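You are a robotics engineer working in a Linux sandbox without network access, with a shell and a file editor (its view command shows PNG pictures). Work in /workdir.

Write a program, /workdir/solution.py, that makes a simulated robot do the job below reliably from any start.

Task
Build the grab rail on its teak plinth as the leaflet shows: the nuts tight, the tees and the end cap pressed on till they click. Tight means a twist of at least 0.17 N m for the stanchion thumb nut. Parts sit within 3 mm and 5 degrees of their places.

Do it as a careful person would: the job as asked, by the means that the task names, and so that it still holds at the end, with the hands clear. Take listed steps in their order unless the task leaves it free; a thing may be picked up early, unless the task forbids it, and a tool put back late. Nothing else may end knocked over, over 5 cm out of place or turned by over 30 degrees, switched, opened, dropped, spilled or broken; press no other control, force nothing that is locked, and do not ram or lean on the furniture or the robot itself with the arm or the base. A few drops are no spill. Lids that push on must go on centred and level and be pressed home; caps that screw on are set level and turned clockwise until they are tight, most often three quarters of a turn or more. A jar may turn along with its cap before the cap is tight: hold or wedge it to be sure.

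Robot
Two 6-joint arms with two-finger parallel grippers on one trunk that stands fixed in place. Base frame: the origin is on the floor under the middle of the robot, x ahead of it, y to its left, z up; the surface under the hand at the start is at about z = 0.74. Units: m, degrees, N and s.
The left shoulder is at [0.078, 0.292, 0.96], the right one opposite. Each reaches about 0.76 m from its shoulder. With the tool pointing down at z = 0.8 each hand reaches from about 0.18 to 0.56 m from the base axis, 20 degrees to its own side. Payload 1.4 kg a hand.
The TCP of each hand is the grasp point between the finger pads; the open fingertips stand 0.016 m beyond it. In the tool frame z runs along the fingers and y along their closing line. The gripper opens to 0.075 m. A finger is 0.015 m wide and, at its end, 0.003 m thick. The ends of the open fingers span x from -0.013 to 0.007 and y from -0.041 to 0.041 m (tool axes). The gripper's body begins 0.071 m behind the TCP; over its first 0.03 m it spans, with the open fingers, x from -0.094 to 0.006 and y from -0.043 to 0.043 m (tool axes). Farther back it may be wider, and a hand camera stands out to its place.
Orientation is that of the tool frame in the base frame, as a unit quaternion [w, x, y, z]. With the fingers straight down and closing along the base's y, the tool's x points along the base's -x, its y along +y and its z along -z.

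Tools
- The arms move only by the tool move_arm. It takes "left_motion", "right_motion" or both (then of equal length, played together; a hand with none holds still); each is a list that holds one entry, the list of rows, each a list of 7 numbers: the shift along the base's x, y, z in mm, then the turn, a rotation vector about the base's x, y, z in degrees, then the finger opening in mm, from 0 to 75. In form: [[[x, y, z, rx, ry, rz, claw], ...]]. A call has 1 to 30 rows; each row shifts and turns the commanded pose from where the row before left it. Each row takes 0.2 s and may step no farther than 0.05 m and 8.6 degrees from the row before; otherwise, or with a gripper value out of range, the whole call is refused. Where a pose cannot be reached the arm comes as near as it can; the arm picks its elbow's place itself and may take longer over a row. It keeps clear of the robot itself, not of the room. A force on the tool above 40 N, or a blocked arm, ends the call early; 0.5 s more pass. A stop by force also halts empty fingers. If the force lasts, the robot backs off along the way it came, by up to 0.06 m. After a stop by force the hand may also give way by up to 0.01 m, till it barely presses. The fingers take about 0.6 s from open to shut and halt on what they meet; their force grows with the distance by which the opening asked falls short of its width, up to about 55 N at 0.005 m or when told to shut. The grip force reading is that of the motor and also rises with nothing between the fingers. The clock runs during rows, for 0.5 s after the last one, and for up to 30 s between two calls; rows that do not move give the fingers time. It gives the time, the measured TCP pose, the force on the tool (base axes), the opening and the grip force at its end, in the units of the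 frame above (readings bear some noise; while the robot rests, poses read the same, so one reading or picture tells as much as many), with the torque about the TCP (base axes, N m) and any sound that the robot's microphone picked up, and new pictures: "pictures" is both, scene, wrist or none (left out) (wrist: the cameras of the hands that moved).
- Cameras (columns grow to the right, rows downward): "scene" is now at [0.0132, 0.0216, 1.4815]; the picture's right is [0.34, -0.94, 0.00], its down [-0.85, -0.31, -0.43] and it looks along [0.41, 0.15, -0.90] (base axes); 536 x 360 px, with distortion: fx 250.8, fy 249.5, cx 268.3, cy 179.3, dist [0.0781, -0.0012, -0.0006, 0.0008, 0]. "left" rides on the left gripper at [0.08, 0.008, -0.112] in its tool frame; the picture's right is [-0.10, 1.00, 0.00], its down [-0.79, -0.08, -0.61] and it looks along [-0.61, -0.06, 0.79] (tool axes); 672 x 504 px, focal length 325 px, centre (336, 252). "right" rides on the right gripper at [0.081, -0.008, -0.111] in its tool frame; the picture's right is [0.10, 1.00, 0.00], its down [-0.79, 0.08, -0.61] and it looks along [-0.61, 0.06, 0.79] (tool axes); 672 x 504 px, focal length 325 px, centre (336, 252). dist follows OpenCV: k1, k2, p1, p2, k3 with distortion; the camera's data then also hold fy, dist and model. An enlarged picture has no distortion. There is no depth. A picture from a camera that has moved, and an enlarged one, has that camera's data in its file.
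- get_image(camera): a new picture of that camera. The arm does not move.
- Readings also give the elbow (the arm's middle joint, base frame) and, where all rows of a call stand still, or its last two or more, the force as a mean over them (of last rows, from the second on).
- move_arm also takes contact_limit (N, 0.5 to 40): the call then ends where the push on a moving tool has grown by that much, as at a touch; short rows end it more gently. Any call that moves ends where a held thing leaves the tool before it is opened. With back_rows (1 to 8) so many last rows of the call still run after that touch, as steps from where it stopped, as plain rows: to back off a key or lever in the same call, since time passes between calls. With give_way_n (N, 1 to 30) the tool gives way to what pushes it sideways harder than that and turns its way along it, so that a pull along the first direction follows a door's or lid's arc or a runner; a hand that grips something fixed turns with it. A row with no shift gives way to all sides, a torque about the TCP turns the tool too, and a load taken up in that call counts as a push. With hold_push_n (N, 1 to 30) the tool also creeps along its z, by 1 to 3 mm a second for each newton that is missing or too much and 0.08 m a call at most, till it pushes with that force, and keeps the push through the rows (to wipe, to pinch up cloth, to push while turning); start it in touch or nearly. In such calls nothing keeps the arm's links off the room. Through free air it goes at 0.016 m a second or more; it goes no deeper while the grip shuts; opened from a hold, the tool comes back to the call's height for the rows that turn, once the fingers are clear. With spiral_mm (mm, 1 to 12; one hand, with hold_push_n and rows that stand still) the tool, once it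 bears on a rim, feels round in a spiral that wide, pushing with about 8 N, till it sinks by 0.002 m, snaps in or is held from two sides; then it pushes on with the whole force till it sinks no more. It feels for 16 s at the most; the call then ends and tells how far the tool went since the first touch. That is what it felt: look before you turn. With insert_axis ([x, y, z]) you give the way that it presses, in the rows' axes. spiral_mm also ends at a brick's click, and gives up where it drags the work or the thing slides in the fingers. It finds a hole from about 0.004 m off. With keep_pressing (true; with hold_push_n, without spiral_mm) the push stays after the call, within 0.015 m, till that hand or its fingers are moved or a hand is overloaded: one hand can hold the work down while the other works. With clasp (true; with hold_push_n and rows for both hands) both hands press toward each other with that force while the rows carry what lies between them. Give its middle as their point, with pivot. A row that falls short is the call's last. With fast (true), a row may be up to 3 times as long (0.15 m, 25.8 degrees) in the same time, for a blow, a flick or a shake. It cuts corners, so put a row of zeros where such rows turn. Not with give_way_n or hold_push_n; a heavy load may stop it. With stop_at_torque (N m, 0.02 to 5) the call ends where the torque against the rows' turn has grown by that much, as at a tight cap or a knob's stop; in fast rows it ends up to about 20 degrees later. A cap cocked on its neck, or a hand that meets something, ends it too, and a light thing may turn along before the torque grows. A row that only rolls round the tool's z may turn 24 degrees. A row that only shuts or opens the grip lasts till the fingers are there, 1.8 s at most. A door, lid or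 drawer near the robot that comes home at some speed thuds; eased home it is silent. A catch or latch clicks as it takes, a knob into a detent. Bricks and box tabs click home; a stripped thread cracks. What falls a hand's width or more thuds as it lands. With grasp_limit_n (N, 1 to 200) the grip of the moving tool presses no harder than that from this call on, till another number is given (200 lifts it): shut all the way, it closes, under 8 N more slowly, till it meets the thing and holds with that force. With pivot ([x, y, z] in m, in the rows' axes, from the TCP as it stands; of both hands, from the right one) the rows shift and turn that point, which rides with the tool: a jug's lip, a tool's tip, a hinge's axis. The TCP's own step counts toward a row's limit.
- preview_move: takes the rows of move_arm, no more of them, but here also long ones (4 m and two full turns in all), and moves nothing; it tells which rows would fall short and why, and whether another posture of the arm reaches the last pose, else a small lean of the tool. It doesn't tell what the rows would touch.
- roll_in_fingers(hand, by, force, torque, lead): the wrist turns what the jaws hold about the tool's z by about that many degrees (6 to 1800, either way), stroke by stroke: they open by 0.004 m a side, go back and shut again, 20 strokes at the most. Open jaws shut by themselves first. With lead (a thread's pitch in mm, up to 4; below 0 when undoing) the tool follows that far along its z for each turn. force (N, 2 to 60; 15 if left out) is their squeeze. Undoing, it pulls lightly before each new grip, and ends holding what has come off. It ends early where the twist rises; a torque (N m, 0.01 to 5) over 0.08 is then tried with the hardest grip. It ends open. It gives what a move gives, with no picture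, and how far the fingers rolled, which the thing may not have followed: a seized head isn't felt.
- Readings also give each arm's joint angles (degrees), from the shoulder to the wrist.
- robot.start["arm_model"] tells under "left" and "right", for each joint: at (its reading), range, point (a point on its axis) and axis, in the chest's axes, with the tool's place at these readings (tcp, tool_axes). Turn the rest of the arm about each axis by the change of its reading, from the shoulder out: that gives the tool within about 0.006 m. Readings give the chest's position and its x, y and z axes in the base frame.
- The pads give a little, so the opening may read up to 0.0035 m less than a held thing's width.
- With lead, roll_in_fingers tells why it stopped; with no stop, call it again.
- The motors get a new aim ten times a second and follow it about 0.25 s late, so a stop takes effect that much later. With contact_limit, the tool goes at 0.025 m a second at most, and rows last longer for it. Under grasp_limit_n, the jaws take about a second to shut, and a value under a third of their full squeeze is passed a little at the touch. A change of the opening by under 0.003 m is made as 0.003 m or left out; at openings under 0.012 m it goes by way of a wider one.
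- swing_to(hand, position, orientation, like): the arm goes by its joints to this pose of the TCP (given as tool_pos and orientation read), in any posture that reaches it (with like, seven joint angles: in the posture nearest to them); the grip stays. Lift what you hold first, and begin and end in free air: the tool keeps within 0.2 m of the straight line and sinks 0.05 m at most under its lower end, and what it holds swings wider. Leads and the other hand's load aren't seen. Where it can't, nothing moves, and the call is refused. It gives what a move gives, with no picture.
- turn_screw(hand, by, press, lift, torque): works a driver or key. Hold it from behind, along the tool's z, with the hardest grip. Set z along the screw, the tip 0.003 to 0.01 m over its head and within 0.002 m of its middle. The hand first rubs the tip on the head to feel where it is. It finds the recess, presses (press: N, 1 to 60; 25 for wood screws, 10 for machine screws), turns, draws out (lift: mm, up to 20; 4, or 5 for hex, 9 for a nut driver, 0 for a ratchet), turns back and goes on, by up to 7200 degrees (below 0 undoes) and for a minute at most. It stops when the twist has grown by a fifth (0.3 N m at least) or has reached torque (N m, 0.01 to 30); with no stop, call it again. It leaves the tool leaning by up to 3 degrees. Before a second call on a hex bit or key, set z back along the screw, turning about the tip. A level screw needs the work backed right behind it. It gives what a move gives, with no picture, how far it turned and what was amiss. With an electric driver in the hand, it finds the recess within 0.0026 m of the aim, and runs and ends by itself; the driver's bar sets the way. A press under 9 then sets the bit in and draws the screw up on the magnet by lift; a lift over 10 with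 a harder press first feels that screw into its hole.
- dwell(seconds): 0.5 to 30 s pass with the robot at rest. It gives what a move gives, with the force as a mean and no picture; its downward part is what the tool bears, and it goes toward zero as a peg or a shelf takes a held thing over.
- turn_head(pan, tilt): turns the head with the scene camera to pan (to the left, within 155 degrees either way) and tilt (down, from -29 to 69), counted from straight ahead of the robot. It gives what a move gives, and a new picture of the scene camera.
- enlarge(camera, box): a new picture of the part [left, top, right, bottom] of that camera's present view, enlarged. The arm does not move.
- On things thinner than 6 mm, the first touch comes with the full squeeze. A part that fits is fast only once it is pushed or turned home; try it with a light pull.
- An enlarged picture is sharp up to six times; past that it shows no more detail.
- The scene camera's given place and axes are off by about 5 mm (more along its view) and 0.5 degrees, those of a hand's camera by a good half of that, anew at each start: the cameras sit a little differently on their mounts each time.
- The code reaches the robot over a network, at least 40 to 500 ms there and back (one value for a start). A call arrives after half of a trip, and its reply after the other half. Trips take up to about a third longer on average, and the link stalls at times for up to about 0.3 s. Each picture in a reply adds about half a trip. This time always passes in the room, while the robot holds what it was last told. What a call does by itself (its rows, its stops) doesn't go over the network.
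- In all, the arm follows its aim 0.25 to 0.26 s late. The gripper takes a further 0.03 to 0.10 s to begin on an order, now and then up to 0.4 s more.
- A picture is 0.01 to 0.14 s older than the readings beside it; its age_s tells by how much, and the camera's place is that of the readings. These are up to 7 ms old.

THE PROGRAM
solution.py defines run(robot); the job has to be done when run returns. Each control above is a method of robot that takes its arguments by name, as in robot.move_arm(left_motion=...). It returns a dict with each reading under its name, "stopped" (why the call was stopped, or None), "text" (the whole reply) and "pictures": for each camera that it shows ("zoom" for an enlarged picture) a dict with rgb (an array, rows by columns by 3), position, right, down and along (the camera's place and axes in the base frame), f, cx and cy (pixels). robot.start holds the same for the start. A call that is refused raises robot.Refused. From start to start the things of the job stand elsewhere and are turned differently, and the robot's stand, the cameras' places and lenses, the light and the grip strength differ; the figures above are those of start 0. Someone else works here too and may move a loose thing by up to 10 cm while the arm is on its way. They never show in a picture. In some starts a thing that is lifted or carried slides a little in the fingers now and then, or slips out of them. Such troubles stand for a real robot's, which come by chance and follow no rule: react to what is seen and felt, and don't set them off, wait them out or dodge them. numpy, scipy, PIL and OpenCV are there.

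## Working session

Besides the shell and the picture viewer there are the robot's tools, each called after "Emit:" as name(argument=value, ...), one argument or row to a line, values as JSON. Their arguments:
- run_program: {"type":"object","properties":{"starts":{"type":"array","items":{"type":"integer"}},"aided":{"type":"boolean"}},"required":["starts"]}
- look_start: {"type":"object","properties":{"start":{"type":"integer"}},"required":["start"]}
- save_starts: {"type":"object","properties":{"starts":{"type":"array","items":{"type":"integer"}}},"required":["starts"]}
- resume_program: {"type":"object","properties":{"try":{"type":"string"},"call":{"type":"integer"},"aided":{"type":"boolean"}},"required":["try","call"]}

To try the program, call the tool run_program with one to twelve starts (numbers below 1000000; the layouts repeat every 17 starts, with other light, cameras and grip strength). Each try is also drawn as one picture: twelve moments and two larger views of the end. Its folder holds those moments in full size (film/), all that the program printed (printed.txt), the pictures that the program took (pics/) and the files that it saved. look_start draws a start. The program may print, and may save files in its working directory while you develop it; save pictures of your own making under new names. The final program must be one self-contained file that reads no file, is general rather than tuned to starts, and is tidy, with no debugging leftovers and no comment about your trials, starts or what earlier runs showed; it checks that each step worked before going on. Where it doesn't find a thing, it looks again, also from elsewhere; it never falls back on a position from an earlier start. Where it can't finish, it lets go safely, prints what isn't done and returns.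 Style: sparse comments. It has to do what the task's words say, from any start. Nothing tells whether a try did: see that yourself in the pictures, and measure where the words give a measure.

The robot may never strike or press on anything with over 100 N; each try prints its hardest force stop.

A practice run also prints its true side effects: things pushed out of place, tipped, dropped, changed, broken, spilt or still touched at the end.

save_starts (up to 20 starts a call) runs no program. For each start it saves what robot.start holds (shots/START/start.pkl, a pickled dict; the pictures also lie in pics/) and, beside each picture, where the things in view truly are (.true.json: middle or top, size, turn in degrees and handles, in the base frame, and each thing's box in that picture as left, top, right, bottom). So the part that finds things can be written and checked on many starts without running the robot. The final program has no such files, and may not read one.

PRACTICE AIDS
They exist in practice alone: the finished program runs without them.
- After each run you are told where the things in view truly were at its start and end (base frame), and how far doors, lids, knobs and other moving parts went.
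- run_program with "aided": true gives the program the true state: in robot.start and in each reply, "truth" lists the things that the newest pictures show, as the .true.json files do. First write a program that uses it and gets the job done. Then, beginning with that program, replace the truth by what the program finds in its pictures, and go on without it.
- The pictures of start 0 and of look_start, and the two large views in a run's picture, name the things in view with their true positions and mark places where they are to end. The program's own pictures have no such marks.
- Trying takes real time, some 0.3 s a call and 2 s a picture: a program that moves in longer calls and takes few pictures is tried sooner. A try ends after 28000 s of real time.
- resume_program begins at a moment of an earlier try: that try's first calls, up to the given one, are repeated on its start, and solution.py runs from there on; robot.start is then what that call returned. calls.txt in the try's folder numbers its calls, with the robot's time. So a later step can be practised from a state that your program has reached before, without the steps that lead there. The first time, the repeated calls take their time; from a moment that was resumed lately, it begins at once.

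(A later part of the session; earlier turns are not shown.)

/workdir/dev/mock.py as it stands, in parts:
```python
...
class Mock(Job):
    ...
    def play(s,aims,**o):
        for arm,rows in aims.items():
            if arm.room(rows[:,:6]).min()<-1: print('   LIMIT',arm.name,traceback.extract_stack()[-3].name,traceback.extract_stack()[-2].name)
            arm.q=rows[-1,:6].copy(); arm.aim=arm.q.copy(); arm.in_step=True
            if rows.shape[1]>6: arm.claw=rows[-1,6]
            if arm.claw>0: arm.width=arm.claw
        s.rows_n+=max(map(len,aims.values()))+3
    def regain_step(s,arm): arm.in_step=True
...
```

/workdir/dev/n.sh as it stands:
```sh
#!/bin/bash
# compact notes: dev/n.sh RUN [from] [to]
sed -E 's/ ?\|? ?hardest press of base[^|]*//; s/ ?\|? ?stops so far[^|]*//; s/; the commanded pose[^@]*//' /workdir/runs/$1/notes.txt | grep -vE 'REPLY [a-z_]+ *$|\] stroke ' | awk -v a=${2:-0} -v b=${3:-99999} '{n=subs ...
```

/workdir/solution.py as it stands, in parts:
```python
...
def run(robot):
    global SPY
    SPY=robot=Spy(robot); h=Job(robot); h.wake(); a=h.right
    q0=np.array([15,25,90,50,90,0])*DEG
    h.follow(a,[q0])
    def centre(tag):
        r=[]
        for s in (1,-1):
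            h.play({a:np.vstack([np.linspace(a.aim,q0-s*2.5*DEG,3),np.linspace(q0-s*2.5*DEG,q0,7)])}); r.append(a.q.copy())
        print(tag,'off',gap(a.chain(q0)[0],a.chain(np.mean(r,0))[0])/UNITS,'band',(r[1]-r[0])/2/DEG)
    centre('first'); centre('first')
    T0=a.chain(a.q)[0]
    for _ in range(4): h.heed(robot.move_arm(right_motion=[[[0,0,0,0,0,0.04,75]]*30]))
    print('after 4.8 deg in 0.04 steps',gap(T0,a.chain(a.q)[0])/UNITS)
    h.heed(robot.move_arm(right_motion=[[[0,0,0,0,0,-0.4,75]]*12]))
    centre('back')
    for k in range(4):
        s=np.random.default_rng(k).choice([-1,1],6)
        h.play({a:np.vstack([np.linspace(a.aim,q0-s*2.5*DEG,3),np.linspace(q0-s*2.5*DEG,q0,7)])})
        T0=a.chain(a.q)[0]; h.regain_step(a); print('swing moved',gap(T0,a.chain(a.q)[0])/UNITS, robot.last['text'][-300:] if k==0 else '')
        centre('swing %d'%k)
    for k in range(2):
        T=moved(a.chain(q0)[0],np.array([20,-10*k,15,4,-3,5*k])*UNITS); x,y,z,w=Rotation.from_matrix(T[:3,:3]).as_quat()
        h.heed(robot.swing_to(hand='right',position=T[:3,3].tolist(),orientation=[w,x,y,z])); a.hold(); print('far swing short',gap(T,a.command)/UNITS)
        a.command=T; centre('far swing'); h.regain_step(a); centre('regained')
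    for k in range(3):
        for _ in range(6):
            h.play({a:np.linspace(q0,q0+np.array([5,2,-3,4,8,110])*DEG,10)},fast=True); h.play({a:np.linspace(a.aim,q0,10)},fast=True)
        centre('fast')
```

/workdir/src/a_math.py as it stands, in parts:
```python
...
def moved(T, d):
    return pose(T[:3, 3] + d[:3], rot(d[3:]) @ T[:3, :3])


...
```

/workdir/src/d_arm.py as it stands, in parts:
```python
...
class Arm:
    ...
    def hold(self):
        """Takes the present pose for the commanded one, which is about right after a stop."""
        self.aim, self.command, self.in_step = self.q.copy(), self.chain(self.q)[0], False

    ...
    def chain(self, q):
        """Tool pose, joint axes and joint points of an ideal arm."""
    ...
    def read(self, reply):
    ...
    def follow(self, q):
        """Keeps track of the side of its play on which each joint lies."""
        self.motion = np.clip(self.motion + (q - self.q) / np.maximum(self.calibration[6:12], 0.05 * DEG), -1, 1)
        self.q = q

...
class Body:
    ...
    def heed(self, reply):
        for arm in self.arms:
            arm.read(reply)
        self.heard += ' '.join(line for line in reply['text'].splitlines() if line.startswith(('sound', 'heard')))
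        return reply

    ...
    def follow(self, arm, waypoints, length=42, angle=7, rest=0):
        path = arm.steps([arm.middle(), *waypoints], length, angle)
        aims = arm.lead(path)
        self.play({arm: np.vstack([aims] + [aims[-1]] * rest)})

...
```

Emit:
run_program(
  starts=[202,201],
  aided=true,
)

```text
start 202: the program ran to its end; ended at 238 s after 87 calls; force stops 0; side effects: none; picture: runs/064_start202/film.png
truly, at the start (base frame, m): teak plinth middle [0.41, 0.135, 0.763], turned 94.0 degrees; stanchion pad middle [0.422, 0.32, 0.744], turned -92.0 degrees; rail stanchion middle [0.471, 0.407, 0.773], turned -109.0 degrees; stanchion pad middle [0.368, -0.063, 0.744], turned -102.0 degrees; rail stanchion middle [0.35, -0.143, 0.773], turned -90.0 degrees; leather grip middle [0.599, 0.131, 0.769], turned 178.0 degrees; grab rail tube middle [0.541, 0.141, 0.764], turned 178.0 degrees; tee fitting middle [0.682, 0.329, 0.755], turned 32.0 degrees; tee fitting middle [0.487, -0.101, 0.755], turned -60.0 degrees; stanchion thumb nut middle [0.36, 0.471, 0.747], turned -180.0 degrees; stanchion thumb nut middle [0.468, -0.186, 0.747], turned -84.0 degrees; stanchion thumb nut middle [0.617, -0.115, 0.747], turned 35.0 degrees; rail end cap middle [0.563, -0.051, 0.753], turned 53.0 degrees; teal vinyl pleat middle [0.34, -0.318, 0.756], turned 0.0 degrees; blue vinyl bolster middle [0.425, -0.318, 0.759], turned 0.0 degrees; backrest backer middle [0.42, -0.605, 0.754], turned -90.0 degrees
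truly, at the end (base frame, m): teak plinth middle [0.41, 0.135, 0.763], turned 94.0 degrees; stanchion pad middle [0.422, 0.32, 0.744], turned -92.0 degrees; rail stanchion middle [0.471, 0.407, 0.773], turned -109.0 degrees; stanchion pad middle [0.368, -0.063, 0.744], turned -102.0 degrees; rail stanchion middle [0.35, -0.143, 0.773], turned -90.0 degrees; leather grip middle [0.599, 0.131, 0.769], turned 178.0 degrees; grab rail tube middle [0.541, 0.141, 0.764], turned 178.0 degrees; tee fitting middle [0.682, 0.329, 0.755], turned 32.0 degrees; tee fitting middle [0.487, -0.101, 0.755], turned -60.0 degrees; stanchion thumb nut middle [0.69, 0.424, 0.747], turned -77.0 degrees; stanchion thumb nut middle [0.36, 0.471, 0.747], turned -180.0 degrees; stanchion thumb nut middle [0.468, -0.186, 0.747], turned -84.0 degrees; stanchion thumb nut middle [0.617, -0.115, 0.747], turned 35.0 degrees; rail end cap middle [0.563, -0.051, 0.753], turned 53.0 degrees; blue vinyl bolster middle [0.425, -0.318, 0.759], turned 0.0 degrees; white vinyl pleat middle [0.51, -0.318, 0.756], turned 0.0 degrees
first off [ 0.11 -0.04 -0.71 -0.03 -0.02 -0.06] band [0.22 0.91 0.21 0.67 0.35 0.34]
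first off [-1.08  0.06 -1.05 -0.03  0.24 -0.03] band [0.26 0.83 0.40 0.48 0.37 0.57]
after 4.8 deg in 0.04 steps [ 3.95 -0.22  4.23  0.41 -1.14  4.69]
back off [-0.48  0.12 -1.40 -0.10  0.30  0.24] band [0.26 0.76 0.45 0.36 0.36 0.40]
swing moved [ 0.37 -0.54 -1.50  0.08  0.09  0.01] e: [-0.01, 0.06, 0.01]
right_width: 0.0749
right_gripper_force: 0.1
right_joint angles: [14.6, 24.1, 0.0, 90.1, 50.1, 90.2, 0.3]
right_elbow: [0.1841, -0.2679, 1.201]
chest position: [-0.0002, -0.0001, 0.96]
chest axes: [[1.0, 0.0, 0.0], [0.0, 1.0, 0.0], [0.0, 0.0, 1.0]]
head pan, tilt: [13.4, 58.9]
swing 0 off [-0.38 -0.55 -1.60 -0.19  0.16  0.11] band [0.24 0.79 0.33 0.63 0.31 0.26]
swing moved [-0.14  0.04 -0.29 -0.06  0.04  0.00] 
swing 1 off [-0.49 -0.26 -0.80 -0.10  0.12 -0.12] band [0.20 0.53 0.74 0.29 0.38 0.38]
swing moved [ 0.31 -0.91 -0.41 -0.12  0.01 -0.01] 
swing 2 off [-1.16  0.18 -1.45 -0.14  0.40 -0.04] band [0.21 0.78 0.40 0.36 0.34 0.30]
swing moved [ 0.01 -0.49 -0.02 -0.07  0.03  0.03] 
swing 3 off [-0.32 -0.43 -0.58 -0.15  0.07  0.06] band [0.19 0.71 0.50 0.52 0.32 0.29]
far swing short [-5.33  0.25 -7.08 -0.57  1.58 -0.46]
far swing off [ 0.04 -0.48 -0.62  0.01 -0.02  0.05] band [0.26 0.72 0.50 0.35 0.40 0.44]
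regained off [-0.14  0.55 -1.12 -0.07  0.17 -0.14] band [0.20 0.68 0.56 0.48 0.28 0.30]
far swing short [-5.30 -0.34 -7.88 -0.61  1.60 -0.32]
far swing off [-0.80 -0.44 -0.94 -0.08  0.14 -0.18] band [0.33 0.73 0.47 0.46 0.39 0.44]
regained off [-0.23 -0.66 -1.01  0.01  0.10 -0.04] band [0.12 0.74 0.20 0.59 0.23 0.25]
fast off [ 0.13 -0.52 -0.08 -0.03  0.02  0.07] band [0.32 0.63 0.51 0.47 0.43 0.43]
fast off [-1.13 -0.40 -0.46 -0.08  0.24  0.05] band [0.33 0.60 0.66 0.40 0.51 0.64]
fast off [-0.37 -0.22 -0.62 -0.08  0.10  0.04] band [0.33 0.94 0.20 0.61 0.43 0.65]

start 201: the program ran to its end; ended at 243 s after 86 calls; force stops 0; side effects: none; picture: runs/064_start201/film.png
truly, at the start (base frame, m): teak plinth middle [0.353, 0.14, 0.763], turned -89.0 degrees; stanchion pad middle [0.336, 0.335, 0.744], turned -96.0 degrees; rail stanchion middle [0.465, 0.403, 0.773], turned -176.0 degrees; stanchion pad middle [0.364, -0.069, 0.744], turned -86.0 degrees; rail stanchion middle [0.316, -0.18, 0.773], turned -86.0 degrees; leather grip middle [0.545, 0.136, 0.769], turned 179.0 degrees; grab rail tube middle [0.487, 0.145, 0.764], turned 179.0 degrees; tee fitting middle [0.551, 0.406, 0.755], turned 129.0 degrees; tee fitting middle [0.471, -0.195, 0.755], turned 90.0 degrees; stanchion thumb nut middle [0.565, 0.274, 0.747], turned 86.0 degrees; stanchion thumb nut middle [0.306, 0.406, 0.747], turned -57.0 degrees; stanchion thumb nut middle [0.461, -0.137, 0.747], turned -117.0 degrees; stanchion thumb nut middle [0.573, -0.041, 0.747], turned -22.0 degrees; rail end cap middle [0.511, -0.034, 0.753], turned -127.0 degrees; tube rest middle [0.516, 0.136, 0.755], turned -91.0 degrees; teal vinyl pleat middle [0.29, -0.318, 0.756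], turned 0.0 degrees
truly, at the end (base frame, m): teak plinth middle [0.353, 0.14, 0.763], turned -89.0 degrees; stanchion pad middle [0.336, 0.335, 0.744], turned -96.0 degrees; rail stanchion middle [0.465, 0.403, 0.773], turned -176.0 degrees; stanchion pad middle [0.364, -0.069, 0.744], turned -86.0 degrees; rail stanchion middle [0.316, -0.18, 0.773], turned -86.0 degrees; leather grip middle [0.545, 0.136, 0.769], turned 179.0 degrees; grab rail tube middle [0.487, 0.145, 0.764], turned 179.0 degrees; tee fitting middle [0.551, 0.406, 0.755], turned 129.0 degrees; tee fitting middle [0.471, -0.195, 0.755], turned 90.0 degrees; stanchion thumb nut middle [0.565, 0.274, 0.747], turned 86.0 degrees; stanchion thumb nut middle [0.306, 0.406, 0.747], turned -57.0 degrees; stanchion thumb nut middle [0.461, -0.137, 0.747], turned -117.0 degrees; stanchion thumb nut middle [0.573, -0.041, 0.747], turned -22.0 degrees; rail end cap middle [0.511, -0.034, 0.753], turned -127.0 degrees; white vinyl pleat middle [0.46, -0.318, 0.756], turned 0.0 degrees; blue vinyl bolster middle [0.375, -0.318, 0.759], turned 0.0 degrees
first off [-0.76 -0.65 -0.94  0.00  0.25  0.07] band [0.34 0.65 0.38 0.22 0.50 0.27]
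first off [-0.09 -0.25 -1.55 -0.13  0.20 -0.03] band [0.12 0.67 0.57 0.36 0.24 0.11]
after 4.8 deg in 0.04 steps [ 2.89  1.34  4.11  0.43 -0.91  4.43]
back off [-0.43 -0.24 -1.68 -0.19  0.15  0.08] band [0.21 0.93 0.13 0.79 0.46 0.40]
swing moved [ 0.10 -0.50  0.33 -0.10 -0.04 -0.08] torque: [0.01, -0.01, 0.0]
right_width: 0.075
right_gripper_force: 0.0
right_joint angles: [14.7, 24.3, 0.0, 89.5, 50.5, 90.5, 0.2]
right_elbow: [0.1841, -0.267, 1.201]
chest position: [0.0002, -0.0001, 0.96]
chest axes: [[1.0, 0.0, 0.0], [0.0, 1.0, 0.0], [0.0, 0.0, 1.0]]
head pan, tilt: [8.8, 61.9]
swing 0 off [-0.94  0.13 -1.21 -0.17  0.19 -0.08] band [0.30 0.59 0.47 0.42 0.54 0.36]
swing moved [ 0.12  0.47  0.33 -0.06 -0.07  0.08] 
swing 1 off [-1.02 -0.35 -1.17 -0.18  0.20  0.18] band [0.31 0.97 0.21 0.71 0.51 0.34]
swing moved [-0.08 -0.60 -0.17 -0.11  0.02  0.02] 
swing 2 off [-0.56 -0.19 -0.93 -0.07  0.27  0.14] band [0.31 0.61 0.64 0.36 0.43 0.45]
swing moved [ 0.07 -0.63 -0.41 -0.05 -0.01 -0.09] 
swing 3 off [-0.31 -0.69 -0.80  0.00  0.18  0.09] band [0.26 0.68 0.61 0.41 0.41 0.27]
far swing short [-4.06 -0.73 -6.18 -0.81  1.26 -0.18]
far swing off [-0.30  0.40 -0.09 -0.02  0.05 -0.01] band [0.33 0.79 0.39 0.46 0.45 0.27]
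regained off [-0.39 -0.55 -1.01 -0.06  0.14  0.05] band [0.29 0.77 0.39 0.22 0.48 0.39]
far swing short [-4.66 -0.37 -8.50 -0.93  1.44 -0.11]
far swing off [-0.71  0.27 -1.20 -0.21  0.19  0.18] band [0.33 0.75 0.46 0.31 0.53 0.30]
regained off [-0.70 -0.44 -0.66 -0.12  0.12  0.01] band [0.31 0.90 0.23 0.66 0.50 0.35]
fast off [-0.07 -0.28 -1.05 -0.21  0.21  0.04] band [0.20 0.85 0.34 0.55 0.45 0.05]
fast off [-0.50 -0.89 -1.59 -0.05  0.17 -0.02] band [0.23 0.83 0.38 0.36 0.51 0.30]
fast off [ 0.03  0.04 -0.94 -0.18  0.14  0.17] band [0.27 0.90 0.36 0.35 0.50 0.35]
```

```bash
cd /workdir; python3 - <<'E'
s=open('solution.py').read()
s=s[:s.index("    T0=a.chain(a.q)[0]\n    for _ in range(4)")]+'''    for d in ((0,0,0,1,0,0),(0,0,0,0,2,0),(1.5,0,0,0,1,0),(3,0,0,0,0,0)):
        h.play({a:a.q[None]}); h.play({a:a.q[None]})
        T=moved(a.command,np.array(d)*UNITS); x,y,z,w=Rotation.from_matrix(T[:3,:3]).as_quat()
        h.heed(robot.swing_to(hand='right',position=T[:3,3].tolist(),orientation=[w,x,y,z])); a.hold()
        a.command=T; centre('small swing %s'%(d,)); h.regain_step(a)
    for q in ((18,55,52,36,90,0),(18,55,52,56,90,0),(18,45,70,16,90,0),(18,25,120,-6,90,0)):
        q0=np.array(q)*DEG; h.follow(a,[np.array([15,20,90,50,90,0])*DEG,q0]); centre(str(q)); centre(str(q))
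'''
open('solution.py','w').write(s)
E
W=250 dev/n.sh 063_start202 355 366; grep -c . runs/063_start200/calls.txt; sed -n 760,764p runs/063_start200/calls.txt; sed -n 355,366p runs/063_start202/calls.txt; grep -E '^\[(35[0-9]|36[0-5]) ' runs/063_start202/notes.txt | cut -c1-250
```

```text
[358 730s] REPLY move_arm stopped in row 20 (left hand): the torque grew by the amount asked@ 
[364 734s] nut seat [ 50.6 -98.3  36.8]
[364 734s] CHECKPOINT 9 364
902
760 1314.9 s get_image
761 1315.8 s move_arm
762 1316.7 s swing_to
763 1317.7 s move_arm
764 1322.3 s move_arm
355 713.8 s move_arm
356 718.8 s move_arm
357 723.9 s move_arm
358 729.6 s move_arm
359 730.6 s move_arm
360 731.6 s swing_to
361 732.5 s move_arm
362 733.9 s move_arm
363 734.1 s get_image
364 734.5 s enlarge
365 740.0 s move_arm
366 743.9 s move_arm
[352 704s] stroke 12 1787 tq 0.05 w 23.8 0 ('43.0', -36.0)
[354 710s] stroke 13 1924 tq 0.11 w 23.8 0 ('43.0', -174.0)
[356 719s] stroke 14 2062 tq 0.08 w 23.8 0 ('42.0', 49.0)
[358 730s] REPLY move_arm stopped in row 20 (left hand): the torque grew by the amount asked; the commanded pose is now the measured one @ 
[358 730s] stroke 15 2183 tq -0.03 w 23.4 1 ('42.0', -70.0)
[364 734s] nut seat [ 50.6 -98.3  36.8]
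[364 734s] CHECKPOINT 9 364
```

Emit:
run_program(
  starts=[202],
  aided=true,
)

```text
start 202: the program ran to its end; ended at 117 s after 54 calls; force stops 0; side effects: none; picture: runs/065_start202/film.png
truly, at the start (base frame, m): teak plinth middle [0.41, 0.135, 0.763], turned 94.0 degrees; stanchion pad middle [0.422, 0.32, 0.744], turned -92.0 degrees; rail stanchion middle [0.471, 0.407, 0.773], turned -109.0 degrees; stanchion pad middle [0.368, -0.063, 0.744], turned -102.0 degrees; rail stanchion middle [0.35, -0.143, 0.773], turned -90.0 degrees; leather grip middle [0.599, 0.131, 0.769], turned 178.0 degrees; grab rail tube middle [0.541, 0.141, 0.764], turned 178.0 degrees; tee fitting middle [0.682, 0.329, 0.755], turned 32.0 degrees; tee fitting middle [0.487, -0.101, 0.755], turned -60.0 degrees; stanchion thumb nut middle [0.36, 0.471, 0.747], turned -180.0 degrees; stanchion thumb nut middle [0.468, -0.186, 0.747], turned -84.0 degrees; stanchion thumb nut middle [0.617, -0.115, 0.747], turned 35.0 degrees; rail end cap middle [0.563, -0.051, 0.753], turned 53.0 degrees; teal vinyl pleat middle [0.34, -0.318, 0.756], turned 0.0 degrees; blue vinyl bolster middle [0.425, -0.318, 0.759], turned 0.0 degrees; backrest backer middle [0.42, -0.605, 0.754], turned -90.0 degrees
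truly, at the end (base frame, m): teak plinth middle [0.41, 0.135, 0.763], turned 94.0 degrees; stanchion pad middle [0.422, 0.32, 0.744], turned -92.0 degrees; rail stanchion middle [0.471, 0.407, 0.773], turned -109.0 degrees; stanchion pad middle [0.368, -0.063, 0.744], turned -102.0 degrees; rail stanchion middle [0.35, -0.143, 0.773], turned -90.0 degrees; leather grip middle [0.599, 0.131, 0.769], turned 178.0 degrees; grab rail tube middle [0.541, 0.141, 0.764], turned 178.0 degrees; tee fitting middle [0.682, 0.329, 0.755], turned 32.0 degrees; tee fitting middle [0.487, -0.101, 0.755], turned -60.0 degrees; stanchion thumb nut middle [0.69, 0.424, 0.747], turned -77.0 degrees; stanchion thumb nut middle [0.36, 0.471, 0.747], turned -180.0 degrees; stanchion thumb nut middle [0.468, -0.186, 0.747], turned -84.0 degrees; stanchion thumb nut middle [0.617, -0.115, 0.747], turned 35.0 degrees; rail end cap middle [0.563, -0.051, 0.753], turned 53.0 degrees; white vinyl pleat middle [0.51, -0.318, 0.756], turned 0.0 degrees; blue vinyl bolster middle [0.425, -0.318, 0.759], turned 0.0 degrees
first off [-0.35  0.34 -1.33 -0.04  0.17 -0.16] band [0.24 0.95 0.19 0.68 0.36 0.38]
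first off [-0.76 -0.08 -0.60 -0.02  0.15  0.04] band [0.23 0.78 0.33 0.45 0.25 0.27]
small swing (0, 0, 0, 1, 0, 0) off [-0.43 -0.08 -1.11 -0.07  0.17  0.20] band [0.20 0.63 0.60 0.38 0.31 0.40]
small swing (0, 0, 0, 0, 2, 0) off [ 0.47 -0.34 -0.05 -0.07 -0.01  0.02] band [0.25 0.65 0.48 0.64 0.34 0.46]
small swing (1.5, 0, 0, 0, 1, 0) off [-0.69  0.26 -1.28 -0.05  0.24  0.06] band [0.27 0.76 0.51 0.37 0.42 0.49]
small swing (3, 0, 0, 0, 0, 0) off [-0.49  0.44 -0.60  0.00  0.03 -0.02] band [0.23 0.75 0.49 0.50 0.40 0.50]
(18, 55, 52, 36, 90, 0) off [ 0.04  0.52  0.58  0.08 -0.21 -0.05] band [ 0.15  0.43  0.88 -0.21  0.16  0.40]
(18, 55, 52, 36, 90, 0) off [ 0.10 -1.08 -1.56  0.13  0.10  0.00] band [0.32 1.25 0.01 0.63 0.49 0.47]
(18, 55, 52, 56, 90, 0) off [-0.07 -0.05 -0.58 -0.17  0.07 -0.05] band [0.17 0.87 0.26 0.45 0.24 0.35]
(18, 55, 52, 56, 90, 0) off [-0.69  0.18 -0.93  0.10 -0.01 -0.05] band [0.29 0.76 0.59 0.23 0.45 0.42]
(18, 45, 70, 16, 90, 0) off [-0.07  0.58 -1.42 -0.11  0.06 -0.02] band [0.28 0.95 0.59 0.34 0.54 0.39]
(18, 45, 70, 16, 90, 0) off [-0.05 -0.09 -0.66  0.04  0.22 -0.06] band [0.19 0.95 0.09 0.85 0.15 0.30]
(18, 25, 120, -6, 90, 0) off [-0.81  0.48 -0.90 -0.18  0.03 -0.05] band [0.27 0.68 0.41 0.60 0.31 0.45]
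(18, 25, 120, -6, 90, 0) off [-1.02 -0.54 -0.21 -0.04  0.13 -0.08] band [0.32 0.72 0.61 0.32 0.34 0.44]
```

```bash
cd /workdir && ls && wc -l src/* && cp dev/full.py solution.py && cat dev/full.py && ls runs | tail -5
```

```text
bak
dev
mont.py
pics
runs
shots
solution.py
src
start0
worlds
    86 src/a_math.py
   128 src/b_shapes.py
   206 src/c_vision.py
   258 src/d_arm.py
   221 src/e_world.py
   269 src/f_sight.py
   234 src/f_survey.py
   304 src/g_hands.py
   247 src/h_work.py
   182 src/j_job.py
   355 src/k_rail.py
    44 src/m_run.py
  2534 total
import glob,traceback
for _f in sorted(glob.glob('/workdir/src/*.py'))+['/workdir/dev/harness.py']: exec(compile(open(_f).read(),_f,'exec'))
def run(robot):
    global SPY
    SPY=robot=Spy(robot); h=Job(robot)
    h.wake(); h.build()
    note('END',[(t['name'],t['centre'],t['yaw']) for t in robot.truth if t['name'] in NAMES])
063_start206
063_start207
064_start201
064_start202
065_start202
```

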